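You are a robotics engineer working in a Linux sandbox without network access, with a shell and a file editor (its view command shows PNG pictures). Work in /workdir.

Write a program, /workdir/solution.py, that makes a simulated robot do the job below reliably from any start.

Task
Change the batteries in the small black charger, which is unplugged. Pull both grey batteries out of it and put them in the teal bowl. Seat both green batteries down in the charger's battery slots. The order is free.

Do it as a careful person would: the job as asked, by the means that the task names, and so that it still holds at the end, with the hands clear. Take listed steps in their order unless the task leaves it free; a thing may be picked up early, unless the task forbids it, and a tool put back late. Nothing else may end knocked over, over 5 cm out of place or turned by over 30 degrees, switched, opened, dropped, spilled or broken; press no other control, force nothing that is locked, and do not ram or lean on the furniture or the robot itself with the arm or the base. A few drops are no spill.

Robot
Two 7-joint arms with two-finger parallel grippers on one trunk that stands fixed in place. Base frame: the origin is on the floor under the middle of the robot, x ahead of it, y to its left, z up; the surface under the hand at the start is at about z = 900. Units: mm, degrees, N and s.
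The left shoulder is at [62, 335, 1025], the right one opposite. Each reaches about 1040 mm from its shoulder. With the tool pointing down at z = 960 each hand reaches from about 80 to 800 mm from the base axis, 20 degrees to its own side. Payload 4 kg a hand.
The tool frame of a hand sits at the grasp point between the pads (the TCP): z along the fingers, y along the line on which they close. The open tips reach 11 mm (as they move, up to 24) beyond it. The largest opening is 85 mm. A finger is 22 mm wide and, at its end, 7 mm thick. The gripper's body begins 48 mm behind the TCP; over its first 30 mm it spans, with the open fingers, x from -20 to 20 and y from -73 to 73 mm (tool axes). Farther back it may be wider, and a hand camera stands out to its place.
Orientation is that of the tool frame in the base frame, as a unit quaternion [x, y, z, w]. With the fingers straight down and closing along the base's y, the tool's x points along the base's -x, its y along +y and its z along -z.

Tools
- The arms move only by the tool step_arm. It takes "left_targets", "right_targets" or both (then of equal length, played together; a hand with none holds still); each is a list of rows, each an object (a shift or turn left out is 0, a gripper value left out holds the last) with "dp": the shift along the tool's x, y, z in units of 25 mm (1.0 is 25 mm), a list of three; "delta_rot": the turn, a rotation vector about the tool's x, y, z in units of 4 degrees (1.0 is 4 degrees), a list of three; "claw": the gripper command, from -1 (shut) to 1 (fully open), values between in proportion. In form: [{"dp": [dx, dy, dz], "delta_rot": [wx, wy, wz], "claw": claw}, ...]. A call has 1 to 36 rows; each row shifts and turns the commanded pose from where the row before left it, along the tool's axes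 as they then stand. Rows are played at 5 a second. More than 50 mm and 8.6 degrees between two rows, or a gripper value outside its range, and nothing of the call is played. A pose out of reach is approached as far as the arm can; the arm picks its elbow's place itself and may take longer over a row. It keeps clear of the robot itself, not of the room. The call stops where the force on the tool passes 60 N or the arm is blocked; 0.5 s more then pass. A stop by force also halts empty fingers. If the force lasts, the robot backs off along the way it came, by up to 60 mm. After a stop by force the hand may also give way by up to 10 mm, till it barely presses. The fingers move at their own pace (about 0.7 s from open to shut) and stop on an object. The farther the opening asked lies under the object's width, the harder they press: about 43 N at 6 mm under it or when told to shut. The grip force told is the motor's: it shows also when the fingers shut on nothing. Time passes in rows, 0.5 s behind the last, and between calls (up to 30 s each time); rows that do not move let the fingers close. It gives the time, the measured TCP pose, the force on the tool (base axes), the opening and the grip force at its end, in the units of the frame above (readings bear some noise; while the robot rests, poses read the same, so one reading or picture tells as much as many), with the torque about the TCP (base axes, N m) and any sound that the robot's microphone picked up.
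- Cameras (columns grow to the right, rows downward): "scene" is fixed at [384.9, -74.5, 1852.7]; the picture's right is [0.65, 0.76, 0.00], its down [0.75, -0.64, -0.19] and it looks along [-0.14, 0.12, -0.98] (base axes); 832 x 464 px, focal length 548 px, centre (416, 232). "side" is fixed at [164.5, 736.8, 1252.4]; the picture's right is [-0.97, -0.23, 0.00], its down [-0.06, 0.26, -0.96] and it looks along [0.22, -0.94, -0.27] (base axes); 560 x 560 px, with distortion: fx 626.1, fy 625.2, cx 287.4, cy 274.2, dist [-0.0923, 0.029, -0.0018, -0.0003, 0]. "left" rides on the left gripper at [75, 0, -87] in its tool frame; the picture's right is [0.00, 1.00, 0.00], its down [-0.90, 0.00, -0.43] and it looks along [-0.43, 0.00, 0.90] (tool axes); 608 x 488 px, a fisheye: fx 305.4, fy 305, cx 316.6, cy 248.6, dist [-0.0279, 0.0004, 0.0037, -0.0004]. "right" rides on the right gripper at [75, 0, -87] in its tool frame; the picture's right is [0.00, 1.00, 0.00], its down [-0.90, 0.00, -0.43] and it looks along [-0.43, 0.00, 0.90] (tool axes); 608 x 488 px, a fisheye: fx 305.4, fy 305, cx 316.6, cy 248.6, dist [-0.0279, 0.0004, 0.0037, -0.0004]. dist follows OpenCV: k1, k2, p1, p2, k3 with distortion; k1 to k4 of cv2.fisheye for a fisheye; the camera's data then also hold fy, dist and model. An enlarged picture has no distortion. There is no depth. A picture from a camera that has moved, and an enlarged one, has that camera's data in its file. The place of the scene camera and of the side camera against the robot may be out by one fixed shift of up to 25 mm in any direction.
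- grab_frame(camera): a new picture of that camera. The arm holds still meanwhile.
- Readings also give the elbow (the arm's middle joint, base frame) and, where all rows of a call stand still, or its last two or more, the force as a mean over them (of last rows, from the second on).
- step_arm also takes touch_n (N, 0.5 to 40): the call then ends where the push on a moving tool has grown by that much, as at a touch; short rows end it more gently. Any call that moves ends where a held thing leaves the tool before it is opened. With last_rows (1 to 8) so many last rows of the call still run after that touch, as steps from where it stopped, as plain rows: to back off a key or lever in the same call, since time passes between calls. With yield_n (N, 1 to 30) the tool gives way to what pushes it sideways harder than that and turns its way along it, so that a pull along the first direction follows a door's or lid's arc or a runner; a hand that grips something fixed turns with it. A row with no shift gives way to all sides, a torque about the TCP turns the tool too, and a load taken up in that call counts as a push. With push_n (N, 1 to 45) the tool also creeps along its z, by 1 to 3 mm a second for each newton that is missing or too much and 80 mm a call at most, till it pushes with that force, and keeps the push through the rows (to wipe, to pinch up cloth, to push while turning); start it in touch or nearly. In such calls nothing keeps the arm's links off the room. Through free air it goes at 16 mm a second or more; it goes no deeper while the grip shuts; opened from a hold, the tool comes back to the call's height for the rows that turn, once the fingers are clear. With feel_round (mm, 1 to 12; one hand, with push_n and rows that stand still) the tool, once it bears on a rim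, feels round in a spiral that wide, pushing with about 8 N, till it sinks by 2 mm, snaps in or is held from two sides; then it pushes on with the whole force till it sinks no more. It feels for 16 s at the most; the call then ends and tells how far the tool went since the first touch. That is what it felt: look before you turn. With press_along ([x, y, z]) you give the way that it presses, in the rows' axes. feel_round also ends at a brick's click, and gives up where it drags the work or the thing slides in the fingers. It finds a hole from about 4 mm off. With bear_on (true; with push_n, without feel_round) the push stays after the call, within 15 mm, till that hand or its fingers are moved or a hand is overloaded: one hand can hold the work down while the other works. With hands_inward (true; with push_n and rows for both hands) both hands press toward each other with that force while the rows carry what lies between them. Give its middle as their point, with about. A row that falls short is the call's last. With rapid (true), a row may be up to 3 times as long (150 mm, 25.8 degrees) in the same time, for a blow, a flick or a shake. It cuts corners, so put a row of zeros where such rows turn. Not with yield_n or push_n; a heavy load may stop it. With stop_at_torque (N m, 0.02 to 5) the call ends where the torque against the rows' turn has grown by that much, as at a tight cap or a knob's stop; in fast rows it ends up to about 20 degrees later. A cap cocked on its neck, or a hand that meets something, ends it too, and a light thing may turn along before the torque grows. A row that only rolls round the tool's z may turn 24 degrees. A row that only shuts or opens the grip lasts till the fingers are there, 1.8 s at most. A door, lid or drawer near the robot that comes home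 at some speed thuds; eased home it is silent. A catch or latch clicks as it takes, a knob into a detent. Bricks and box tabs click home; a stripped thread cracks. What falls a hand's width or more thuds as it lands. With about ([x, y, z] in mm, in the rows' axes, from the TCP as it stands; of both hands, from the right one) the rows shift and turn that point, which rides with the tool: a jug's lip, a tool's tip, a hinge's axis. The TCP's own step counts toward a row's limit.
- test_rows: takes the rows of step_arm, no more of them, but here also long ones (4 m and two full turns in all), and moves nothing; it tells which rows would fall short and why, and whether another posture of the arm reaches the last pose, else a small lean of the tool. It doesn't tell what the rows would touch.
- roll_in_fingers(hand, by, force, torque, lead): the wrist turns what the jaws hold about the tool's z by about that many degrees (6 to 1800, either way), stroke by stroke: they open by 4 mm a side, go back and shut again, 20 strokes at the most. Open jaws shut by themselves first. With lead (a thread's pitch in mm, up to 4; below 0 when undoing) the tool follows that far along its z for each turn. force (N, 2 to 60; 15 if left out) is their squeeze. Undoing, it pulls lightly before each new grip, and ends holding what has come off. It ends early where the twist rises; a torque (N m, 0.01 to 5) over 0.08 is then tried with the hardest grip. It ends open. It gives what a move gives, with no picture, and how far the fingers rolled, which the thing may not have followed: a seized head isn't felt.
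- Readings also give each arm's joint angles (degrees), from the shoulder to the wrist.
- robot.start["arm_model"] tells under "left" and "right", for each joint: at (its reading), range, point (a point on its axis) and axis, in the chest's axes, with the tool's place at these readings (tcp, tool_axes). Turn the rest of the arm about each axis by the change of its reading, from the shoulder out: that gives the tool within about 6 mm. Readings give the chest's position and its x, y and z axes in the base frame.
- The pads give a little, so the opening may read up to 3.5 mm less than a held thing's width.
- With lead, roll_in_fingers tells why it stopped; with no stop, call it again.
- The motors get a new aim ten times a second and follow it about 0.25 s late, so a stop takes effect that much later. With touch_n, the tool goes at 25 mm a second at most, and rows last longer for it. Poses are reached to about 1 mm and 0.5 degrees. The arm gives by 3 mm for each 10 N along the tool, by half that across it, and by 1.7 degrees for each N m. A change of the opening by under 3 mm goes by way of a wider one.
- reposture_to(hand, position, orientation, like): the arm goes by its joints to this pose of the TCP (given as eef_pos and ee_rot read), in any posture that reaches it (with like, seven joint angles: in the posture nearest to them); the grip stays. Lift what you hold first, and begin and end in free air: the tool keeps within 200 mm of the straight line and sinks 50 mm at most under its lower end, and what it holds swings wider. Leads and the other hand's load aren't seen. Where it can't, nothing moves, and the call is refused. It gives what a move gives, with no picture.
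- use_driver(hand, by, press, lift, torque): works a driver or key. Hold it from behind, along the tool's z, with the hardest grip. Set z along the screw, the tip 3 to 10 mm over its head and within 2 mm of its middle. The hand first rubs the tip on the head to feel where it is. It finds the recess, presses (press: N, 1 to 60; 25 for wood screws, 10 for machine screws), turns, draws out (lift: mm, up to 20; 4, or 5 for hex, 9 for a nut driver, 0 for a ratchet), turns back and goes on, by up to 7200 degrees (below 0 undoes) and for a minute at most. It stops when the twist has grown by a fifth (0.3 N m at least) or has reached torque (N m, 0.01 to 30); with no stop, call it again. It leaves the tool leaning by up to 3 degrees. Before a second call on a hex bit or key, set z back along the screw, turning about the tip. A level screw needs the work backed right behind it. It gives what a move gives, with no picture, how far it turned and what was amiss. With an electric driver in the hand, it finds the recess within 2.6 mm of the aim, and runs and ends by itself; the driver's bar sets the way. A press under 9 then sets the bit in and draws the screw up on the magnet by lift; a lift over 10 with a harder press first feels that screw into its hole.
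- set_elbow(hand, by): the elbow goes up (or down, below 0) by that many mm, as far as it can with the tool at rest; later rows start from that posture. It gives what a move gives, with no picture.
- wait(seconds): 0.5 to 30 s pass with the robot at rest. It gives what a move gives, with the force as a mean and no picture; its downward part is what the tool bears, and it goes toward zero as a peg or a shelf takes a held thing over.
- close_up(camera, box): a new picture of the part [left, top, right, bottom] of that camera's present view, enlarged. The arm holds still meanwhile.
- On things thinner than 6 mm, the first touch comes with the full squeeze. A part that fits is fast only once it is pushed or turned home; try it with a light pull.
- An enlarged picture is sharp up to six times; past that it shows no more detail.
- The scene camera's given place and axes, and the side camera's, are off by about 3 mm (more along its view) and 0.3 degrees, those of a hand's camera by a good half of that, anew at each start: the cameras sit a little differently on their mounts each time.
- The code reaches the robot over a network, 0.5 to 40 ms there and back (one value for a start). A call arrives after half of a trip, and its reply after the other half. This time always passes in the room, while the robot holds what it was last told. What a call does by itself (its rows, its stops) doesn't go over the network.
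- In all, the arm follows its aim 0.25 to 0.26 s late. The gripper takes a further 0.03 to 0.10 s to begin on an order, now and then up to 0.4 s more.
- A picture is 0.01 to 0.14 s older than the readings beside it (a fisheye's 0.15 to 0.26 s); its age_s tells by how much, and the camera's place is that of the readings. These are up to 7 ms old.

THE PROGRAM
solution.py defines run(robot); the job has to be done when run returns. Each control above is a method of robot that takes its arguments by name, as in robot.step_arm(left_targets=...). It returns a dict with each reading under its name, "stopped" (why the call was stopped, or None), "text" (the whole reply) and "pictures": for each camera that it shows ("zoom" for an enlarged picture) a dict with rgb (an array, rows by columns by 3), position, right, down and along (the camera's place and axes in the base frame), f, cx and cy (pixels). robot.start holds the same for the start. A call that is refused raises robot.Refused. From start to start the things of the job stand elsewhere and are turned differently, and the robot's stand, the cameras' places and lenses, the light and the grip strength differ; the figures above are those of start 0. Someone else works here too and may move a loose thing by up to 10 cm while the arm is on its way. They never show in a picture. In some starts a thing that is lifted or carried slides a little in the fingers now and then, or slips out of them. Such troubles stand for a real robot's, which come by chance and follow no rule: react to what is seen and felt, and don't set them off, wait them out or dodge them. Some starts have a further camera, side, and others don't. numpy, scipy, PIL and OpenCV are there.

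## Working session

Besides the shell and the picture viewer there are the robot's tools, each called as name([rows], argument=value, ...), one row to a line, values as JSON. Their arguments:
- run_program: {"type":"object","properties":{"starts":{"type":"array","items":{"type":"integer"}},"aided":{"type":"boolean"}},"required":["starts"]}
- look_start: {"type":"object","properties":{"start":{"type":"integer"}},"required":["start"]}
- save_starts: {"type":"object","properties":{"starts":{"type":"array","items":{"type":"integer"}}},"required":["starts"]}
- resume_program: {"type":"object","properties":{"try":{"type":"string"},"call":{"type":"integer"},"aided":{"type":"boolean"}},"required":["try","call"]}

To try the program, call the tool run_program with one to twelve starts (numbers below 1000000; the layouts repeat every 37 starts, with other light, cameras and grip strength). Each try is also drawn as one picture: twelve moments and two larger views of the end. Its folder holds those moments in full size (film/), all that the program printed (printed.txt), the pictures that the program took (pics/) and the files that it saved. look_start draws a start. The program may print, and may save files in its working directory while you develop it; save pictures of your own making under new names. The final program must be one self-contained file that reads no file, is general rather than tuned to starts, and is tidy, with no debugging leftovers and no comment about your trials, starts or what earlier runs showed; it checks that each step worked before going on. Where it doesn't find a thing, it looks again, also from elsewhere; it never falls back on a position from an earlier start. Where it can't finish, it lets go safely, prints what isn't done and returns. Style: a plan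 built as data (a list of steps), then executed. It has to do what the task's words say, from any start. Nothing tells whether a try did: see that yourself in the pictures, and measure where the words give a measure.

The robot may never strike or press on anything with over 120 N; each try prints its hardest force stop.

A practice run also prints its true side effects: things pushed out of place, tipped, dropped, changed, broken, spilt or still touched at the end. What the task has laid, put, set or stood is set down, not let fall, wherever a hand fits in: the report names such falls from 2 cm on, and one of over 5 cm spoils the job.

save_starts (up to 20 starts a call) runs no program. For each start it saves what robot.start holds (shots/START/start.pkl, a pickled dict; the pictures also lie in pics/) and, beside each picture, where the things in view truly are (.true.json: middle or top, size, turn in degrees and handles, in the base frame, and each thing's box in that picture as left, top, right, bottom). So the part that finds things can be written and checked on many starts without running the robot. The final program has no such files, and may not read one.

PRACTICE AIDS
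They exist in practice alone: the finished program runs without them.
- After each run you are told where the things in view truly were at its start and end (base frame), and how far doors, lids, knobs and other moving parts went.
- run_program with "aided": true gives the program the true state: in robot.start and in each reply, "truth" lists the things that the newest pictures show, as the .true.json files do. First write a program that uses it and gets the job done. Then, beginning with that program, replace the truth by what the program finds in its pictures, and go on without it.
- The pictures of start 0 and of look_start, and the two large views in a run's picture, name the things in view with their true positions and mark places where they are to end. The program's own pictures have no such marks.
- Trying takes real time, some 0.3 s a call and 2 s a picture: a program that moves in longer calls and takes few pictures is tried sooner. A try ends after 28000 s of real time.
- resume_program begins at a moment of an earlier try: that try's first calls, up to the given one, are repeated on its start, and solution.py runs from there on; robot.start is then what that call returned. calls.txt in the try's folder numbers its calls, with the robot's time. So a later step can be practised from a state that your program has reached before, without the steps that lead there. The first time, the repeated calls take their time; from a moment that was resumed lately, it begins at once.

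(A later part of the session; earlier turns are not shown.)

```bash
cd /workdir; cat src/core.py
```

```text
"""Change the batteries in the small black charger.

The hand cameras find the things. The job is a list of steps; each step is tried, checked
and, if need be, tried again. Lengths are in mm, angles in degrees, forces in N.
"""
import itertools
from collections import namedtuple
from functools import cached_property

import cv2
import numpy as np
from scipy import ndimage
from scipy.optimize import least_squares
from scipy.spatial.transform import Rotation

# The robot
UP = np.array([0.0, 0.0, 1.0])
FINGERS_DOWN = np.diag([-1.0, 1.0, -1.0])
SHOULDER = {"left": np.array([62.0, 335.0, 1025.0]), "right": np.array([62.0, -335.0, 1025.0])}
OUTWARD = {"left": 1.0, "right": -1.0}
WRIST_BACK = 310.0       # from the TCP back to the wrist joint
WRIST_REACH = 716.0      # from the shoulder to the wrist, with the elbow still bent
TIP = 24.0               # how far nearly shut fingertips reach beyond the TCP
FULL_OPENING = 85.0
LENS_AT = np.array([75.0, 0.0, -87.0])
PLAIN_POSTURE = [30.0, 0.0, 0.0, 82.0, 0.0, 98.0, 120.0]  # joint angles with the elbow over the shoulder

# The things
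TABLE_Z = 900.0
BATTERY_LENGTH, BATTERY_RADIUS = 50.0, 7.0
SLEEVE = np.array([-24.0, 16.4])  # the ends of a green sleeve, from the battery's middle toward its silver cap
CHARGER_SIZE = (105.0, 75.0)
DECK_Z = TABLE_Z + 19.0  # the charger's top, where the plus signs are
RIM_Z = TABLE_Z + 32.0
SEAT_Z = TABLE_Z + 31.0  # the axis of a seated battery
MARK_SPACING = 11.0
MARKS_TO_SEATS = 35.0
SLOT_OFFSET = 12.0       # from the charger's middle line to a slot
RIM_OFFSET = 28.0        # and to the rim beside it
BOWL_RADIUS, BOWL_RIM_Z, BOWL_FLOOR_Z = 56.0, TABLE_Z + 41.0, TABLE_Z + 4.0
CLUTTER_TOP = TABLE_Z + 160.0
SAFE_Z = CLUTTER_TOP + 70.0

# The way of working
GRIP_OFFSET = 8.0        # a battery is held this far from its middle, toward the flat end
ROCKING = 18.0           # the hand rocks this far over the rim to lift a battery off its contacts
LAYING_TILT = 15.0
LAYING_GAP = 4.5
TRIES = 4                # at each step
ROUNDS = 3               # through the plan
SURVEY_POSES = {"left": [(385, 350, 40), (500, 330, 30), (520, 110, 0), (340, 110, 0)],
                "right": [(360, -220, -25), (500, -210, -10), (520, -40, 0), (340, -40, 0)]}
SURVEY_SHIFTS = np.array([(0.0, 0.0, 0.0), (35.0, 25.0, 0.0), (-30.0, 45.0, -15.0)])

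Pose = namedtuple("Pose", "p R")


class Setback(Exception):
    """A try at a step did not work; the step may be tried again."""


# ---------------------------------------------------------------- geometry

def turn(axis, degrees):
    return Rotation.from_rotvec(np.radians(degrees) * np.asarray(axis, float)).as_matrix()


def heading(degrees):
    return np.array([np.cos(np.radians(degrees)), np.sin(np.radians(degrees)), 0.0])


def bearing(vector):
    return float(np.degrees(np.arctan2(vector[1], vector[0])))


def wrap(degrees):
    return (degrees + 180.0) % 360.0 - 180.0


def unit(vector):
    return vector / max(np.linalg.norm(vector), 1e-9)


def angle_between(R1, R2):
    return float(np.degrees(Rotation.from_matrix(R1.T @ R2).magnitude()))


def attitude(yaw, pitch=0.0, roll=0.0):
    """Fingers down with the camera behind `yaw`; pitch tips the hand's top toward `yaw`, roll to its right."""
    return turn(UP, yaw) @ turn([1, 0, 0], roll) @ turn([0, 1, 0], pitch) @ FINGERS_DOWN


def yaw_and_lean(R):
    """Split an attitude into a turn about the vertical and a lean (a level rotation vector)."""
    axis = np.cross(UP, -R[:, 2])
    lean = unit(axis) * np.arctan2(np.linalg.norm(axis), -R[2, 2])
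    upright = Rotation.from_rotvec(-lean).as_matrix() @ R
    return bearing(-upright[:, 0]), lean


def shifted(pose, shift):
    return Pose(pose.p + shift, pose.R)


def raised(pose, height):
    return shifted(pose, height * UP)


def backed(pose, distance):
    return shifted(pose, -distance * pose.R[:, 2])


def level_distance(a, b):
    return float(np.linalg.norm((a - b)[:2]))


def swung(pose, pivot, axis, degrees):
    Q = turn(axis, degrees)
    return Pose(pivot + Q @ (pose.p - pivot), Q @ pose.R)


# ---------------------------------------------------------------- cameras

class View:
    """One picture with the camera that took it."""

    def __init__(self, picture, tool, mount):
        self.picture, self.tool = picture, tool
        self.rgb = picture.get("rgb")
        self.position, self.axes = self.mounted(mount)

    @cached_property
    def colours(self):
        return colours(self)

    def mounted(self, mount):
        """The camera's place and axes, given how it sits off its stated mount (shift and turn, tool axes)."""
        axes = np.column_stack([self.picture[name] for name in ("right", "down", "along")])
        return (self.picture["position"] + self.tool.R @ mount[:3],
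                Rotation.from_rotvec(self.tool.R @ np.radians(mount[3:])).as_matrix() @ axes)

    def project(self, points):
        c = self.picture
        x, y, z = np.moveaxis((np.asarray(points) - self.position) @ self.axes, -1, 0)
        if c.get("model") == "fisheye":
            r = np.hypot(x, y) + 1e-9
            theta = np.minimum(np.arctan2(r, z), 1.45)
            scale = theta * np.polyval([*c["dist"][::-1], 1.0], theta ** 2) / r
        else:
            scale = 1.0 / np.maximum(z, 1e-3)
        return np.stack([c["cx"] + c["f"] * x * scale - 0.5, c["cy"] + c.get("fy", c["f"]) * y * scale - 0.5], -1)

    def sample(self, image, points):
        """What `image`, laid over this picture, shows at a 2-D array of points in space."""
        where = self.project(points).astype(np.float32)
        return cv2.remap(image, where[..., 0], where[..., 1], cv2.INTER_LINEAR)


class Grid:
    """Square cells on a level plane; rows run along x, columns along y."""

    def __init__(self, low, high, cell):
        self.low, self.cell = np.asarray(low, float)[:2], cell
        self.shape = tuple(np.ceil((np.asarray(high, float)[:2] - self.low) / cell).astype(int))

    @classmethod
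    def around(cls, centre, half, cell):
        return cls(centre[:2] - half, centre[:2] + half, cell)

    def points(self, z):
        rows, columns = np.indices(self.shape)
        return np.stack([self.low[0] + rows * self.cell, self.low[1] + columns * self.cell,
                         np.full(self.shape, float(z))], -1)

    def place(self, cells):
        return self.low + np.asarray(cells, float) * self.cell

    def index(self, points):
        cells = np.rint((np.asarray(points)[..., :2] - self.low) / self.cell).astype(int)
        cells = np.clip(cells, 0, np.array(self.shape) - 1)
        return cells[..., 0], cells[..., 1]

    def disc(self, diameter):
        size = int(diameter / self.cell) | 1
        return cv2.getStructuringElement(cv2.MORPH_ELLIPSE, (size, size))


# ---------------------------------------------------------------- one arm

def tip_length(opening):
    """How far the fingertips reach beyond the TCP; they draw back as they open."""
    return np.sqrt(57.0 ** 2 - (opening / 2.0 - 6.1) ** 2) - 33.0


def tips_below(R, opening):
    """How far the lowest point of the fingertips, whose corners are round, lies below the TCP."""
    x, y, z = R[2]
    return -z * (tip_length(opening) - 4.0) + 7.0 * abs(x) + (opening / 2.0 + 7.0) * abs(y) + 4.0 * np.hypot(x, z)


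def hand_spheres(opening):
    """The hand as spheres (x, y, z, radius) in the tool's axes; the first four are the fingers."""
    half = opening / 2.0
    pairs = [(0, half + 7, 14, 11), (0, half + 8, -5, 13), (0, half + 15, -24, 18), (0, 42, -48, 19),
             (0, 52, -70, 19), (55, 25, -150, 25)]
    singles = [(0, 0, -70, 35), (0, 0, -110, 40), (82, 0, -100, 22), (55, 0, -115, 12), (-45, 0, -103, 25)]
    wrist = [(0, 0, z, 48) for z in (-160, -210, -260, -310)]
    return np.array([(x, sign * y, z, r) for x, y, z, r in pairs for sign in (1, -1)] + singles + wrist, float)


class Hand:
    def __init__(self, robot, side):
        self.robot, self.side = robot, side
        self.mount = np.zeros(6)
        self.calibrated = False
        self.read(robot.start)
        self.aim = self.pose
        lens = robot.start["pictures"][side]
        self.lens = {key: lens[key] for key in ("f", "fy", "cx", "cy", "dist", "model") if key in lens}
        self.lens_axes = {name: self.pose.R.T @ lens[name] for name in ("right", "down", "along")}
        self.picture_size = np.array(lens["rgb"].shape[1::-1])

    def read(self, reply):
        self.pose = Pose(np.array(reply[self.side + "_eef_pos"], float),
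                         Rotation.from_quat(reply[self.side + "_ee_rot"]).as_matrix())
        self.force = np.array(reply[self.side + "_force"], float)
        self.width = reply[self.side + "_width"]
        self.joints = reply[self.side + "_joint angles"]

    # Reach

    def wrist_offset(self, pose):
        return pose.p - WRIST_BACK * pose.R[:, 2] - SHOULDER[self.side]

    def middle_yaw(self, pose):
        """The yaw at which the wrist's last joint stands in the middle of its range."""
        return bearing(self.wrist_offset(pose)) + 180.0 * OUTWARD[self.side]

    def wound_up(self):
        """Whether the first joint stands so far round that reaching out would run it to the end of its range."""
        return abs(self.joints[0] + OUTWARD[self.side] * bearing(self.wrist_offset(self.pose))) > 70.0

    def can_reach(self, pose):
        twist = wrap(yaw_and_lean(pose.R)[0] - self.middle_yaw(pose))
        return np.linalg.norm(self.wrist_offset(pose)) <= WRIST_REACH and abs(twist) <= 163.0

    def leaned_to_reach(self, pose):
        """The same place, with the hand's top leaning toward the shoulder as far as the reach asks."""
        axis = unit(np.cross(UP, SHOULDER[self.side] - pose.p))
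        for degrees in np.arange(0.0, 50.0, 0.5):
            leaned = swung(pose, pose.p, axis, degrees)
            if np.linalg.norm(self.wrist_offset(leaned)) <= WRIST_REACH + 1.0:
                break
        return leaned

    # Moving

    def route(self, goals, stride, start=None):
        """Poses a row apart from the present aim through the goals, turning the way the wrist allows."""
        start = start or self.aim
        yaw, lean = yaw_and_lean(start.R)
        expected = self.middle_yaw(start) - OUTWARD[self.side] * self.joints[6]
        yaw = expected + wrap(yaw - expected)
        poses = []
        for goal in goals:
            goal_yaw, goal_lean = yaw_and_lean(goal.R)
            near = yaw if abs(wrap(goal_yaw - yaw)) < 3.0 else self.middle_yaw(goal)
            goal_yaw = near + wrap(goal_yaw - near)
            turning = np.hypot(goal_yaw - yaw, np.degrees(np.linalg.norm(goal_lean - lean)))
            count = int(max(np.linalg.norm(goal.p - start.p) / stride, turning / min(stride, 7.5))) + 1
            for share in np.arange(1, count + 1) / count:
                R = Rotation.from_rotvec(lean + share * (goal_lean - lean)).as_matrix()
                poses.append(self.leaned_to_reach(Pose(start.p + share * (goal.p - start.p),
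                                                       R @ attitude(yaw + share * (goal_yaw - yaw)))))
            start, yaw, lean = goal, goal_yaw, goal_lean
        return poses

    def rows_through(self, poses):
        rows, last = [], self.aim
        for pose in poses:
            rotation = Rotation.from_matrix(last.R.T @ pose.R).as_rotvec()
            parts = int(np.degrees(np.linalg.norm(rotation)) / 8.4) + 1
            for part in range(parts):
                R = last.R @ Rotation.from_rotvec(rotation * part / parts).as_matrix()
                rows.append({"dp": (R.T @ (pose.p - last.p) / parts / 25.0).tolist(),
                             "delta_rot": (np.degrees(rotation) / parts / 4.0).tolist()})
            last = pose
        return rows

    def play(self, rows, **options):
        """Play the rows; tell why they were stopped, if they were."""
        for first in range(0, len(rows), 36):
            reply = self.robot.step_arm(**{self.side + "_targets": rows[first:first + 36]}, **options)
            self.read(reply)
            if reply["stopped"]:
                return reply["stopped"]
            if "out of reach" in reply["text"]:
                return "out of reach"
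        return None

    def move(self, *goals, stride=40.0, opening=None, rest=0, touch=None):
        """Go through the goals. With `touch` (N), stop at a touch and tell whether there was one."""
        poses = self.route(goals, stride)
        rows = self.rows_through(poses) + [{} for _ in range(rest)]
        if opening is not None:
            rows[0]["claw"] = 2.0 * opening / FULL_OPENING - 1.0
        stop = self.play(rows, **({"touch_n": touch} if touch else {}))
        touched = bool(touch and stop and "as much as was asked" in stop)
        astray = np.linalg.norm(self.pose.p - poses[-1].p) > 12.0 or angle_between(self.pose.R, poses[-1].R) > 3.0
        self.aim = self.pose if stop or astray else poses[-1]
        if not touched and (stop or astray):
            raise Setback(f"the {self.side} hand did not arrive ({stop})")
        return touched

    def settle(self, goal):
        """Go to a pose close by and work off the small error with which the arm reaches it."""
        for _ in range(3):
            error = goal.p - self.pose.p
            if np.abs(error[:2]).max() < 0.7 and abs(error[2]) < 1.5 and angle_between(self.aim.R, goal.R) < 0.5:
                break
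            share = 1.0 if np.linalg.norm(error) > 2.0 else 0.8
            self.move(Pose(self.aim.p + share * error, goal.R), stride=10.0, rest=1)

    def feel(self, shift, force):
        """Creep by the shift; tell whether the hand met the force on the way."""
        return self.move(shifted(self.aim, shift), stride=2.0, rest=1, touch=force)

    def take_plain_posture(self, pose):
        self.read(self.robot.reposture_to(hand=self.side, position=pose.p.tolist(), like=PLAIN_POSTURE,
                                          orientation=Rotation.from_matrix(pose.R).as_quat().tolist()))
        self.aim = self.pose

    def grip(self, opening):
        self.move(self.aim, opening=opening, rest=3)

    def let_go(self):
        """Open just enough; a smaller change would go by way of a wide opening."""
        self.grip(min(self.width + 3.8, FULL_OPENING))

    # Looking

    def look(self):
        picture = self.robot.grab_frame(camera=self.side)["pictures"][self.side]
        return View(picture, self.pose, self.mount)

    def look_closely(self, point, radius):
        """An enlarged picture of what lies within `radius` of the point."""
        camera = {name: self.pose.R @ axis for name, axis in self.lens_axes.items()}
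        view = View({**self.lens, **camera, "position": self.pose.p + self.pose.R @ LENS_AT}, self.pose, self.mount)
        half = min(self.lens["f"] * np.arctan(radius / np.linalg.norm(point - view.position)), 190.0)
        middle = np.clip(view.project(point), half, self.picture_size - half)
        box = [int(v) for v in (*(middle - half), *(middle + half))]
        picture = self.robot.close_up(camera=self.side, box=box)["pictures"]["zoom"]
        return View(picture, self.pose, self.mount)
```

```bash
cd /workdir; cat src/vision.py
```

```text
# ---------------------------------------------------------------- seeing

Charger = namedtuple("Charger", "middle along")      # the middle of the seats; the way from plus to springs
Battery = namedtuple("Battery", "kind middle plus")  # plus: the way to the silver cap (either end if grey)
Hold = namedtuple("Hold", "middle pitch")            # a battery between the fingers, in the tool's axes
Colours = namedtuple("Colours", "light bare green grey teal dark neutral")


def counter_colour(rgb):
    """The colour of the bright, pale part of a picture, with its tint taken from where it is not burnt out."""
    pale = rgb[::4, ::4].reshape(-1, 3)
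    pale = pale[pale.min(axis=1) > 0.62 * pale.max(axis=1)]
    brightness = pale.mean(axis=1)
    top = np.percentile(brightness, 96)
    tinted = (brightness > 0.6 * top) & (pale.max(axis=1) < 250.0)
    tint = np.median((pale / brightness[:, None])[tinted], axis=0) if tinted.any() else np.ones(3, np.float32)
    return tint * np.median(brightness[brightness > 0.8 * top])


def colours(view):
    """Sort a picture's pixels by their colour against that of the bare counter."""
    rgb = cv2.GaussianBlur(view.rgb.astype(np.float32), (0, 0), 0.8) + 3.0
    burnt_out = (rgb.max(axis=2) > 250.0) & (rgb.min(axis=2) > 210.0)
    rgb /= counter_colour(rgb)
    r, g, b = np.moveaxis(rgb, -1, 0)
    light, spread = rgb.mean(axis=2), np.where(burnt_out, 1.0, rgb.max(axis=2) / rgb.min(axis=2))
    edges = cv2.dilate(ndimage.gaussian_gradient_magnitude(light, 1.0), np.ones((3, 3))) > 0.022
    patterned = edges & (cv2.erode(light, np.ones((11, 11))) > 0.4)
    masks = {"bare": (light > 0.55) & (spread < 1.17) & ~patterned,
             "green": (g > 1.2 * r) & (g > 1.24 * b),
             "grey": (light > 0.36) & (light < 0.62) & (spread < 1.3),
             "teal": (g > 1.7 * r) & (b > 1.6 * r) & (b > 0.8 * g),
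             "dark": (light < 0.58) & (spread < 1.35),
             "neutral": spread < 1.25}
    return Colours(light, **{name: mask.astype(np.float32) for name, mask in masks.items()})


def in_clear_view(view, points):
    """Which points a wide picture shows steeply enough and past the shut fingers."""
    c = view.picture
    across, down = np.moveaxis((view.project(points) - [c["cx"], c["cy"]]) / c["f"], -1, 0)
    sight = points - view.position
    steep = -sight[..., 2] > 0.45 * np.linalg.norm(sight, axis=-1)
    inside = view.sample(np.ones(view.rgb.shape[:2], np.float32), points) > 0.99
    return steep & inside & (np.hypot(across, down) < 0.95) & (down < np.where(abs(across) < 0.16, 0.05, 0.24))


def vote(views, grid, colour, z, hidden=None):
    """For each cell, the share of the wide pictures that show it in this colour; NaN where none shows it."""
    points = grid.points(z)
    seen = np.array([in_clear_view(view, points) for view in views])
    if hidden is not None:
        seen &= ~hidden
    shown = np.array([view.sample(getattr(view.colours, colour), points) for view in views])
    return np.where(seen.any(axis=0), (shown * seen).sum(axis=0) / np.maximum(seen.sum(axis=0), 1), np.nan)


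def opened(mask, grid, size):
    return cv2.morphologyEx(mask.astype(np.uint8), cv2.MORPH_OPEN, grid.disc(size)) > 0


def closed(mask, grid, size):
    return cv2.morphologyEx(mask.astype(np.uint8), cv2.MORPH_CLOSE, grid.disc(size)) > 0


def patches(mask, grid, z, least_area):
    """Each patch of a mask as its middle, long axis, length, width and the share of that box it fills."""
    labels, _ = ndimage.label(mask)
    for label, box in enumerate(ndimage.find_objects(labels), 1):
        points = grid.place(np.argwhere(labels[box] == label) + [box[0].start, box[1].start])
        area = len(points) * grid.cell ** 2
        if area >= least_area:
            variances, axes = np.linalg.eigh(np.cov(points.T))
            width, length = np.sqrt(12.0 * np.maximum(variances, 0.01))
            yield np.append(points.mean(axis=0), z), np.append(axes[:, 1], 0.0), length, width, area / (length * width)


def spot_charger(views, grid):
    """Roughly where the charger is: the dark patch that is nearest to it in size."""
    dark = opened(closed(vote(views, grid, "dark", DECK_Z) > 0.5, grid, 12.0), grid, 44.0)
    found = [(abs(length - CHARGER_SIZE[0]) + abs(width - CHARGER_SIZE[1]), middle, axis)
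             for middle, axis, length, width, _ in patches(dark, grid, SEAT_Z, 3500.0)]
    misfit, middle, axis = min(found, key=lambda one: one[0], default=(np.inf, None, None))
    return Charger(middle, axis if axis[0] > 0 else -axis) if misfit < 70.0 else None


def spot_bowl(views, grid):
    """The middle of a round rim of the bowl's size with teal just inside it and none just outside."""
    points = grid.points(BOWL_RIM_Z)
    best = np.zeros(grid.shape)
    for view in views:
        teal = view.sample(view.colours.teal, points) > 0.5
        other = (view.sample(view.colours.light, points) > 0.3) & ~teal
        votes = np.zeros(grid.shape)
        for degrees in range(0, 360, 10):
            inside, outside = (np.rint(-heading(degrees)[:2] * (BOWL_RADIUS + step) / grid.cell).astype(int)
                               for step in (-5.0, 5.0))
            votes += np.roll(teal, inside, (0, 1)) & np.roll(other, outside, (0, 1))
        best = np.maximum(best, ndimage.gaussian_filter(votes / 36.0, 2.0 / grid.cell))
    if best.max() < 0.42:
        return None
    return np.append(grid.place(np.unravel_index(best.argmax(), best.shape)), BOWL_FLOOR_Z)


def spot_batteries(view, grid, kind, z, plus=None):
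    """The batteries of one kind that the picture shows with their axes at height z; `plus` if that way is known."""
    mask = view.sample(getattr(view.colours, kind), grid.points(z)) > 0.5
    mask = opened(closed(mask, grid, 4.0), grid, 8.0) if kind == "green" else opened(mask, grid, 9.0)
    full_length = np.ptp(SLEEVE) if kind == "green" else BATTERY_LENGTH
    found = []
    for middle, axis, length, width, fill in patches(mask, grid, z, 300.0):
        sight = (view.position - middle) / (view.position[2] - z)
        end_face = 2.0 * BATTERY_RADIUS * abs(sight @ axis)
        widest = 2.0 * BATTERY_RADIUS * np.hypot(1.0, sight @ np.cross(UP, axis)) + 7.0
        if not (-7.0 < length - full_length < 7.0 + end_face and 10.0 < width < widest and fill > 0.85):
            continue
        if kind == "green":
            axis = axis * (cap_side(view, middle, axis * length / 2.0) if plus is None else np.sign(axis @ plus))
            parallax = 0.8 * BATTERY_RADIUS * max(sight @ axis, 0.0)
            middle = middle + axis * (parallax - SLEEVE.mean())
        found.append(Battery(kind, middle, axis))
    return found


def cap_side(view, middle, half_sleeve):
    """At which end of a green sleeve (1 or -1) the silver cap sits: it has a glint, which a shadow has not."""
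    axis = unit(half_sleeve)
    across = np.cross(UP, axis) * np.linspace(-7.0, 7.0, 57)[None, :, None]

    def glint(end):
        along = end * (half_sleeve + axis * np.linspace(1.0, 4.0, 13)[:, None, None])
        light = view.sample(view.colours.light, middle + along + across).mean(axis=0)
        flanks = np.maximum(np.minimum.accumulate(light), np.minimum.accumulate(light[::-1])[::-1])
        return (light - flanks).max() / (light.mean() + 0.2)

    return max((1.0, -1.0), key=glint)


def agreed(sightings):
    """The batteries that at least two wide pictures show in the same place, the best attested first."""
    found = []
    while sightings:
        groups = [[other for other in sightings if np.linalg.norm(other.middle - one.middle) < 13.0
                   and abs(other.plus @ one.plus) > 0.94] for one in sightings]
        group = max(groups, key=len)
        if len(group) < 2:
            break
        found.append(group[0]._replace(middle=np.mean([one.middle for one in group], axis=0)))
        sightings = [one for one in sightings if not any(one is member for member in group)]
    return found


def spot_held(view, hold):
    """How a green battery really lies between the fingers, from the two ends of its sleeve."""
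    def changed(shift, depth, pitch):
        return Hold(hold.middle + [shift, 0.0, depth], hold.pitch + pitch)

    def ridge(lie, distances):
        axis, down = turn([0, 1, 0], -lie.pitch)[:, [0, 2]].T
        return view.tool.p + (lie.middle + np.outer(distances, axis) - BATTERY_RADIUS * down) @ view.tool.R.T

    distances = np.arange(-45.0, 40.0, 0.2)
    band = ridge(hold, distances)[:, None] + np.outer(np.linspace(-3.0, 3.0, 7), view.tool.R[:, 1])
    green = ndimage.binary_closing(view.sample(view.colours.green, band).mean(axis=1) > 0.4, np.ones(40))
    runs, count = ndimage.label(green)
    if not count:
        return None
    seen = view.project(ridge(hold, distances[runs == np.bincount(runs)[1:].argmax() + 1][[0, -1]]))

    def misfits(change):
        return np.append(view.project(ridge(changed(*change), SLEEVE)) - seen, change / [4.0, 1.5, 2.0])

    change = least_squares(misfits, np.zeros(3)).x
    return changed(*change) if abs(change[2]) < 20.0 else None


def greys_in_bowl(view, bowl):
    """How many batteries' worth of grey covers the bowl's floor; their flanks mirror the bowl and do not count."""
    grid = Grid.around(bowl, 44.0, 1.0)
    points = grid.points(BOWL_FLOOR_Z + BATTERY_RADIUS)
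    grey = view.sample(view.colours.neutral, points) > 0.5
    grey = opened(grey & (np.linalg.norm((points - bowl)[..., :2], axis=-1) < 43.0), grid, 7.0)
    return grey.sum() / (1.5 * BATTERY_RADIUS * BATTERY_LENGTH)


def plus_marks(degrees, cell):
    """A drawing of the charger's row of three plus signs."""
    half = int((MARK_SPACING + 7.0) / cell)
    offsets = np.indices((2 * half + 1, 2 * half + 1)) * cell - half * cell
    along, across = np.tensordot(turn(UP, -degrees)[:2, :2], offsets, 1)
    across_mark = abs(across - MARK_SPACING * np.clip(np.rint(across / MARK_SPACING), -1, 1))
    near, far = np.minimum(abs(along), across_mark), np.maximum(abs(along), across_mark)
    drawing = np.clip(1.0 - (near - 0.35) / 0.7, 0, 1) * np.clip(1.0 - (far - 2.3) / 0.7, 0, 1)
    around = (abs(along) < 4.5) & (abs(across) < MARK_SPACING + 6.0)
    kernel = (drawing - drawing[around].mean()) * around
    return (kernel / np.linalg.norm(kernel)).astype(np.float32), around.astype(np.float32)


def spot_marks(view, near, radius, facing=None):
    """The three plus signs on the charger's deck, from right to left as one looks from them to the slots.

    `facing` is roughly the way to the slots, if that is known.
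    """
    grid = Grid.around(near, radius, 0.6)
    light = np.log(view.sample(view.colours.light, grid.points(DECK_Z)) + 0.08)
    light = cv2.morphologyEx(light, cv2.MORPH_TOPHAT, grid.disc(5.0))
    best = (0.0, 0, None)
    for degrees in range(0, 180, 6):
        kernel, around = plus_marks(degrees, grid.cell)
        energy = cv2.filter2D(light ** 2, -1, around) - cv2.filter2D(light, -1, around) ** 2 / around.sum()
        match = cv2.filter2D(light, -1, kernel) / np.sqrt(np.maximum(energy, 0.0) + 0.3)
        if match.max() > best[0]:
            best = (match.max(), degrees, np.unravel_index(match.argmax(), match.shape))
    if best[0] < 0.62:
        return None
    middle, along = np.append(grid.place(best[2]), DECK_Z), heading(best[1])
    if facing is None:
        facing = max(along, -along, key=lambda way: deck_side(view, middle, way))
    along = along * np.sign(along @ facing)
    return np.array([centre_of_mark(view, middle + k * MARK_SPACING * np.cross(UP, along)) for k in (-1, 0, 1)])


def deck_side(view, marks, along):
    """How well the charger's body fits if it runs this way from the marks: bare counter lies past its short end."""
    points = (marks - along * np.linspace(27.0, 45.0, 7)[:, None, None]
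              + np.cross(UP, along) * np.linspace(-30.0, 30.0, 13)[None, :, None])
    return float(np.minimum(view.sample(view.colours.light, points), 0.8).mean())


def centre_of_mark(view, near):
    for _ in range(2):
        points = Grid.around(near, 4.2, 0.15).points(DECK_Z)
        light = view.sample(view.colours.light, points)
        weight = np.maximum(light - 0.65 * np.median(light) - 0.35 * light.max(), 0.0) + 1e-9
        near = (points * weight[..., None]).sum(axis=(0, 1)) / weight.sum()
    return near


def charger_at(marks):
    along = np.cross(unit(marks[2] - marks[0]), UP)
    return Charger(marks.mean(axis=0) + MARKS_TO_SEATS * along + (SEAT_Z - DECK_Z) * UP, along)


def marks_of(charger):
    middle = charger.middle - MARKS_TO_SEATS * charger.along - (SEAT_Z - DECK_Z) * UP
    return middle + MARK_SPACING * np.outer([-1, 0, 1], np.cross(UP, charger.along))


def fit_mount(sightings):
    """How the camera sits on the hand, from the marks as seen in several attitudes; and the misfit in mm."""
    pixels = [view.project(marks) for view, marks in sightings]
    first = charger_at(sightings[0][1])

    def misfits(values):
        marks = marks_of(Charger(first.middle + [*values[6:8], 0.0], turn(UP, values[8]) @ first.along))
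        views = [View(view.picture, view.tool, values[:6]) for view, _ in sightings]
        errors = [(view.project(marks) - seen) * np.linalg.norm(marks[1] - view.position) / view.picture["f"]
                  for view, seen in zip(views, pixels)]
        shift = values[:3] @ sightings[0][0].tool.R.T @ views[0].axes
        return np.concatenate([np.ravel(errors), 0.4 * shift / [1.7, 1.7, 4.5], 0.4 * values[3:6] / 0.2])

    fit = least_squares(misfits, np.zeros(9))
    return fit.x[:6], float(np.abs(fit.fun[:-6]).max())


def clutter_in(views, grid, hidden):
    """The cells on which something stands, and those that are bare.

    Stains, thin leads and the floor before the counter's edge do not count as clutter.
    """
    bare, bare_above = (vote(views, grid, "bare", z, hidden) for z in (TABLE_Z, TABLE_Z + 25.0))
    counter = opened(bare > 0.5, grid, 12.0)
    past_edge = np.cumsum(counter, axis=0) > 0
    return opened(closed((bare <= 0.5) & (bare_above <= 0.5) & past_edge, grid, 10.0), grid, 26.0), counter
```

```bash
cd /workdir; sed -n 1,360p src/job.py
```

```text
# ---------------------------------------------------------------- the counter

def seat(charger, slot):
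    """The middle of a battery seated in the right (-1) or left (1) slot."""
    return charger.middle + slot * SLOT_OFFSET * np.cross(UP, charger.along)


def distance_to_box(points, middle, along, half_length, half_width):
    offsets = points[..., :2] - middle[:2]
    return np.hypot(np.maximum(abs(offsets @ along[:2]) - half_length, 0.0),
                    np.maximum(abs(offsets @ np.cross(UP, along)[:2]) - half_width, 0.0))


class Counter:
    """What a set of wide pictures shows on the counter. All that is not part of the job is taken to be tall."""

    GRID = Grid((180.0, -560.0), (900.0, 600.0), 2.0)

    def __init__(self, views):
        grid = self.GRID
        self.charger = spot_charger(views, grid)
        self.bowl = spot_bowl(views, grid)
        self.loose = [battery for kind in ("green", "grey") for battery in agreed(
            [one for view in views for one in spot_batteries(view, grid, kind, TABLE_Z + BATTERY_RADIUS)])]
        clutter, counter = clutter_in(views, grid, np.array([self.hidden_in(view) for view in views]))
        self.from_clutter = grid.cell * (ndimage.distance_transform_edt(~clutter) - ndimage.distance_transform_edt(clutter))
        self.bare_around = grid.cell * ndimage.distance_transform_edt(counter)

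    def low_things(self, points):
        """Each thing of the job, with the level distance from the points to it and the height of its top."""
        if self.charger is not None:
            body = self.charger.middle - 7.0 * self.charger.along
            yield self.charger, distance_to_box(points, body, self.charger.along, 43.0, 28.0) - 10.0, SEAT_Z + 9.0
        if self.bowl is not None:
            yield self.bowl, np.linalg.norm(points[..., :2] - self.bowl[:2], axis=-1) - BOWL_RADIUS, BOWL_RIM_Z
        for battery in self.loose:
            distance = distance_to_box(points, battery.middle, battery.plus, 18.0, 0.0) - BATTERY_RADIUS
            yield battery, distance, battery.middle[2] + BATTERY_RADIUS

    def hidden_in(self, view):
        """The cells that the things of the job cover or hide in this picture."""
        points, hidden = self.GRID.points(TABLE_Z), np.zeros(self.GRID.shape, bool)
        for height in (0.0, 14.0, 32.0, 41.0):
            on_the_way = points + (view.position - points) * height / (view.position[2] - TABLE_Z)
            for _, distance, top in self.low_things(on_the_way):
                hidden |= (distance < 10.0) & (top >= TABLE_Z + height)
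        return hidden

    def clearance(self, poses, opening, but=(), carrying=False):
        """The least gap between the hand in these poses and all things but the given ones."""
        spheres = hand_spheres(opening)
        if carrying:
            spheres = np.vstack([[(x, 0, 20, 9) for x in (-20, 0, 20)], spheres])
        points = np.array([pose.p + spheres[:, :3] @ pose.R.T for pose in poses])
        gaps = [(points[..., 2] - TABLE_Z - spheres[:, 3])[:, spheres[:, 2] < -10.0]]
        clutter = (self, self.from_clutter[self.GRID.index(points)], CLUTTER_TOP)
        for thing, distance, top in (clutter, *self.low_things(points)):
            if not any(thing is other for other in but):
                above = points[..., 2] - top
                outside = np.hypot(np.maximum(distance, 0.0), np.maximum(above, 0.0))
                gaps.append(outside + np.minimum(np.maximum(distance, above), 0.0) - spheres[:, 3])
        return float(min(gap.min() for gap in gaps))

    def under(self, point):
        """The charger or the bowl, if a battery at this place lies in or on it."""
        return next((thing for thing, distance, _ in self.low_things(point)
                     if not isinstance(thing, Battery) and distance < 0.0), None)

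    def forget(self, battery):
        self.loose = [other for other in self.loose if other is not battery]

    def free_places(self):
        """Places for a battery with bare counter all round."""
        points = self.GRID.points(TABLE_Z + BATTERY_RADIUS)[::12, ::12]
        free = self.bare_around[::12, ::12] > 45.0
        for _, distance, _ in self.low_things(points):
            free &= distance > 45.0
        return points[free]


# ---------------------------------------------------------------- choosing how to go about a thing

Way = namedtuple("Way", "cost hand pose detail")
Grip = namedtuple("Grip", "opening width hold")   # before and after shutting; no hold for a grip that only shifts


def tightness(gap):
    return 3.0 * max(0.0, 14.0 - gap)


def cheapest(ways, purpose):
    way = min(ways, key=lambda one: one.cost, default=None)
    if way is None:
        raise Setback(f"no hand reaches {purpose}")
    return way


def holding(middle, R, hold):
    """The hand's pose in this attitude that puts the held battery's middle at this place."""
    return Pose(middle - R @ hold.middle, R)


def grips_on(battery):
    """Poses that take a lying battery, each with its grip and how awkward it is."""
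    yaw, floor = bearing(battery.plus), battery.middle[2] - BATTERY_RADIUS
    for end, pitch, roll in itertools.product((180.0, 0.0), (0, 8, -8, 15, -15, 30, -30, 45, -45), (0, 6, -6)):
        R = attitude(yaw + end, pitch, roll)
        hold = Hold(np.array([GRIP_OFFSET * np.cos(np.radians(pitch)), 0.0, 0.0]), float(pitch))
        rise = floor + 3.6 - 0.1 * abs(pitch) - (holding(battery.middle, R, hold).p[2] - tips_below(R, 2.0 * BATTERY_RADIUS + 6.0))
        hold.middle[2] = rise / -R[2, 2]
        useful = abs(pitch) <= 15 and (battery.kind == "grey" or (end == 180.0 and pitch >= -8))
        yield holding(battery.middle, R, hold), Grip(26.0, 2.0 * BATTERY_RADIUS, hold if useful else None), abs(pitch) + 2 * abs(roll)
    for side, pitch in itertools.product((90.0, -90.0), (0, 12, -12, 24, -24, 36)):
        R = attitude(yaw + side, pitch)
        over_axis = tips_below(R, BATTERY_LENGTH) + 2.0 - BATTERY_RADIUS
        pose = Pose(battery.middle + R[:, 2] * over_axis / R[2, 2], R)
        yield pose, Grip(BATTERY_LENGTH + 16.0, BATTERY_LENGTH, None), 10 + abs(pitch)


def laying_pose(charger, slot, hold, roll):
    """The hand's pose with the battery's plus end on the slot's floor, a little short of its contact."""
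    level = holding(seat(charger, slot), attitude(bearing(charger.along), hold.pitch, roll), hold)
    return shifted(tipped_up(level, charger, slot, LAYING_TILT), LAYING_GAP * charger.along)


def tipped_up(pose, charger, slot, degrees):
    foot = seat(charger, slot) - BATTERY_LENGTH / 2.0 * charger.along - BATTERY_RADIUS * UP
    return swung(pose, foot, np.cross(charger.along, UP), degrees)


def pulling_poses(charger, slot, pitch, lean):
    """The hand's pose on a seated battery, and the pose after it has rocked outward over the rim."""
    R = attitude(bearing(charger.along), pitch, -slot * lean)
    on = holding(seat(charger, slot), R, Hold(np.array([0.0, 0.0, TIP - 3.5]), pitch))
    return on, rocked(on, charger, slot)


def rocked(pose, charger, slot):
    rim = charger.middle + slot * RIM_OFFSET * np.cross(UP, charger.along) - 4.0 * UP
    return swung(pose, rim, -slot * charger.along, ROCKING)


# ---------------------------------------------------------------- the job

class Job:
    def __init__(self, robot):
        self.hands = [Hand(robot, side) for side in ("left", "right")]
        self.troubles = (Setback, robot.Refused)
        self.hand = None          # the hand at work
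        self.grip = None          # its grip on a battery, if it has one
        self.taken_with = None    # its attitude when it took that battery
        self.failed_grips = []
        self.counter = None
        self.stale = True
        self.surveys = 0
        self.slots = {-1: "grey", 1: "grey"}

    # Getting about

    def use(self, hand):
        if self.hand is not None and self.hand is not hand:
            self.park(self.hand)
        self.hand = hand

    def unwind(self, hand):
        """Take up the plain posture, in free air and where the upper arm stands upright, so that little swings."""
        outward = OUTWARD[hand.side]
        upright = Pose(np.array([335.0, 175.0 * outward, 1180.0]), attitude(30.0 * outward))
        if abs(hand.joints[0]) < 172.0 or hand.pose.p[2] < CLUTTER_TOP:
            self.travel(upright, hand=hand)
        hand.take_plain_posture(upright)

    def park(self, hand):
        outward = OUTWARD[hand.side]
        self.travel(Pose(np.array([270.0, 420.0 * outward, 1150.0]), attitude(50.0 * outward)), 0.0, hand)

    def travel(self, goal, opening=None, hand=None):
        """Up, across and down to the goal, no higher than the things on the way ask."""
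        hand = hand or self.hand
        if hand.wound_up() and level_distance(goal.p, SHOULDER[hand.side]) > 380.0:
            self.unwind(hand)
        start, widest = hand.aim, max(hand.width, opening or 0.0)
        for height in [*np.arange(min(start.p[2], goal.p[2]), SAFE_Z, 10.0), SAFE_Z]:
            up, over = (raised(pose, max(0.0, height - pose.p[2])) for pose in (start, goal))
            across = [up, *hand.route([over], 15.0, up)]
            if self.counter is not None and self.counter.clearance(across, widest, carrying=bool(self.grip)) >= 12.0:
                break
        goals = [up] * bool(up.p[2] > start.p[2]) + [over] + [goal] * bool(over.p[2] > goal.p[2])
        hand.move(*goals, stride=25.0 if self.grip else 40.0, opening=opening, rest=2)
        self.check_grip()

    def holds(self):
        return self.hand.width > self.grip.width - 3.6

    def check_grip(self):
        if self.grip is not None and not (self.holds() and self.hand.width < self.grip.width + 2.5):
            raise Setback("there is no battery between the fingers")

    def vantage(self, hand, point, height, yaw, ahead):
        """A pose with the camera `height` above the point, which lies `ahead` of it toward the fingers."""
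        R = attitude(yaw)
        pose = Pose(point + height * UP - ahead * heading(yaw) - R @ LENS_AT, R)
        while self.counter.clearance([hand.leaned_to_reach(pose)], 26.0, carrying=True) < 12.0:
            pose = raised(pose, 10.0)
        return hand.leaned_to_reach(pose)

    def hover(self, point, height, ahead, yaw=None):
        """Bring the camera over a point, turned as near to `yaw` (or to its present turn) as the wrist allows."""
        hand = self.hand
        yaw = yaw_and_lean(hand.aim.R)[0] if yaw is None else yaw
        middle = hand.middle_yaw(Pose(point, FINGERS_DOWN))
        self.travel(self.vantage(hand, point, height, middle + np.clip(wrap(yaw - middle), -152.0, 152.0), ahead))

    def nearer_hand(self, point):
        def distance(hand):
            return level_distance(SHOULDER[hand.side], point) - (120.0 if hand is self.hand else 0.0)
        return min(self.hands, key=distance)

    # Finding things

    def survey(self):
        """Look over the whole counter with both hands, each time from somewhat different places."""
        shift = SURVEY_SHIFTS[self.surveys % len(SURVEY_SHIFTS)]
        if not self.surveys:
            for hand in sorted(self.hands, key=lambda one: -one.pose.p[1] * OUTWARD[one.side]):
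                self.park(hand)
        self.surveys += 1
        views = []
        for hand in sorted(self.hands, key=lambda one: one is not self.hand):
            self.use(hand)
            for x, y, yaw in SURVEY_POSES[hand.side]:
                self.travel(Pose(np.array([x, y, 1130.0]) + shift, attitude(yaw, -8.0)), 0.0)
                views.append(hand.look())
        known, self.counter = self.counter, Counter(views)
        for name in ("charger", "bowl"):
            if getattr(self.counter, name) is None:
                raise Setback(f"the {name} is not to be seen")
        if known is not None and known.charger is not None:
            middle, along = self.counter.charger
            self.counter.charger = Charger(middle, along if along @ known.charger.along > 0 else -along)
        self.stale = False

    def see_charger(self, view=None):
        """Fix the charger's place from where the hand is. Tell how far it is from where it was thought to be."""
        known = self.counter.charger
        view = view or self.hand.look_closely(known.middle - 15.0 * known.along, 58.0)
        marks = spot_marks(view, marks_of(known)[1], 32.0, known.along)
        if marks is None:
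            return np.inf
        self.counter.charger = charger_at(marks)
        return max(level_distance(seat(known, slot), seat(self.counter.charger, slot)) for slot in (-1, 1))

    def find_charger(self):
        """Look for the charger in a wide ring round its last place."""
        near, along = marks_of(self.counter.charger)[1], self.counter.charger.along
        self.hover(near, 215.0, 20.0, bearing(along))
        known = any(hand.calibrated for hand in self.hands)
        marks = spot_marks(self.hand.look_closely(near, 150.0), near, 150.0, along if known else None)
        if marks is None:
            self.stale = True
            raise Setback("the charger is not where it was")
        self.counter.charger = charger_at(marks)

    def face_charger(self):
        """Hover over the charger and return a close picture of it, by which its place has been fixed."""
        for _ in range(3):
            charger = self.counter.charger
            self.hover(marks_of(charger)[1], 165.0, 20.0, bearing(charger.along))
            view = self.hand.look_closely(charger.middle - 15.0 * charger.along, 62.0)
            moved = self.see_charger(view)
            if moved < 12.0:
                return view
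            if moved == np.inf:
                self.find_charger()
        raise Setback("the charger does not stay in sight")

    def calibrate(self, hand):
        """Learn how this hand's camera sits by looking at the plus signs from several sides."""
        self.use(hand)
        if hand.calibrated:
            return
        self.find_charger()
        sightings = []
        for turned, height, ahead in ((0.0, 205.0, 40.0), (0.0, 150.0, 35.0), (90.0, 165.0, 5.0), (180.0, 165.0, -5.0)):
            near = marks_of(self.counter.charger)[1]
            self.hover(near, height, ahead, bearing(self.counter.charger.along) + turned * OUTWARD[hand.side])
            view = hand.look_closely(near, 50.0)
            marks = spot_marks(view, near, 30.0, self.counter.charger.along)
            if marks is not None:
                sightings.append((view, marks))
        mount, misfit = fit_mount(sightings) if len(sightings) >= 3 else (None, np.inf)
        if misfit > 1.3:
            raise Setback(f"the {hand.side} camera's pictures of the charger do not agree")
        hand.mount, hand.calibrated = mount, True

    def see_bowl(self):
        """Fix the bowl's place from where the hand is. Return the picture, or None if it does not show the bowl."""
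        view = self.hand.look()
        bowl = spot_bowl([view], Grid.around(self.counter.bowl, 190.0, 1.5))
        if bowl is None:
            return None
        self.counter.bowl = bowl
        return view

    def find_bowl(self):
        self.hover(self.counter.bowl, 240.0, 20.0)
        if self.see_bowl() is None:
            self.stale = True
            raise Setback("the bowl is not where it was")

    def count_greys(self):
        self.use(self.nearer_hand(self.counter.bowl))
        self.find_bowl()
        self.hover(self.counter.bowl, 200.0, 10.0)
        area = greys_in_bowl(self.hand.look_closely(self.counter.bowl, 75.0), self.counter.bowl)
        return int(area > 0.55) + int(area > 1.5)

    def see_battery(self, known, radius, plus=None):
        """The battery as a close picture shows it within `radius` of its last place, or None."""
        view = self.hand.look_closely(known.middle, radius + 35.0)
        found = spot_batteries(view, Grid.around(known.middle, radius + 35.0, 0.5), known.kind, known.middle[2], plus)
        found = [one for one in found if self.counter.under(one.middle) is self.counter.under(known.middle)]
        battery = min(found, key=lambda one: level_distance(one.middle, known.middle), default=None)
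        if battery is not None:
            self.counter.forget(known)
            self.counter.loose.append(battery)
        return battery

    def find_battery(self, kind):
        """A battery of this kind that lies about, as seen from close above."""
        def wanted(battery):
            return battery.kind == kind and self.counter.under(battery.middle) is None

        known = next(filter(wanted, self.counter.loose), None)
        if known is None:
            self.stale = True
            raise Setback(f"no loose {kind} battery is to be seen")
        self.use(self.nearer_hand(known.middle))
        for height, radius in ((170.0, 25.0), (240.0, 115.0), (170.0, 25.0)):
            self.hover(known.middle, height, 10.0)
            battery = self.see_battery(known, radius)
            if battery is not None and radius < 50.0:
                return battery
            known = battery or known
        self.counter.forget(known)
        raise Setback(f"the {kind} battery is not where it was")

    # Picking up and setting down

    def choose_grip(self, battery):
        """The best grip that serves what comes next; where there is no room for it, one to shift the battery."""
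        ways = []
        for hand, (pose, grip, awkwardness) in itertools.product(self.hands, grips_on(battery)):
            approach = [pose, backed(pose, 20.0), backed(pose, 40.0)]
            if not all(map(hand.can_reach, approach)):
                continue
            onward = grip.hold is not None and self.reaches_goal(hand, battery.kind, grip.hold)
            cost = 0.3 * awkwardness + (0.0 if onward else 25.0) + (0.0 if hand is self.hand else 3.0)
```

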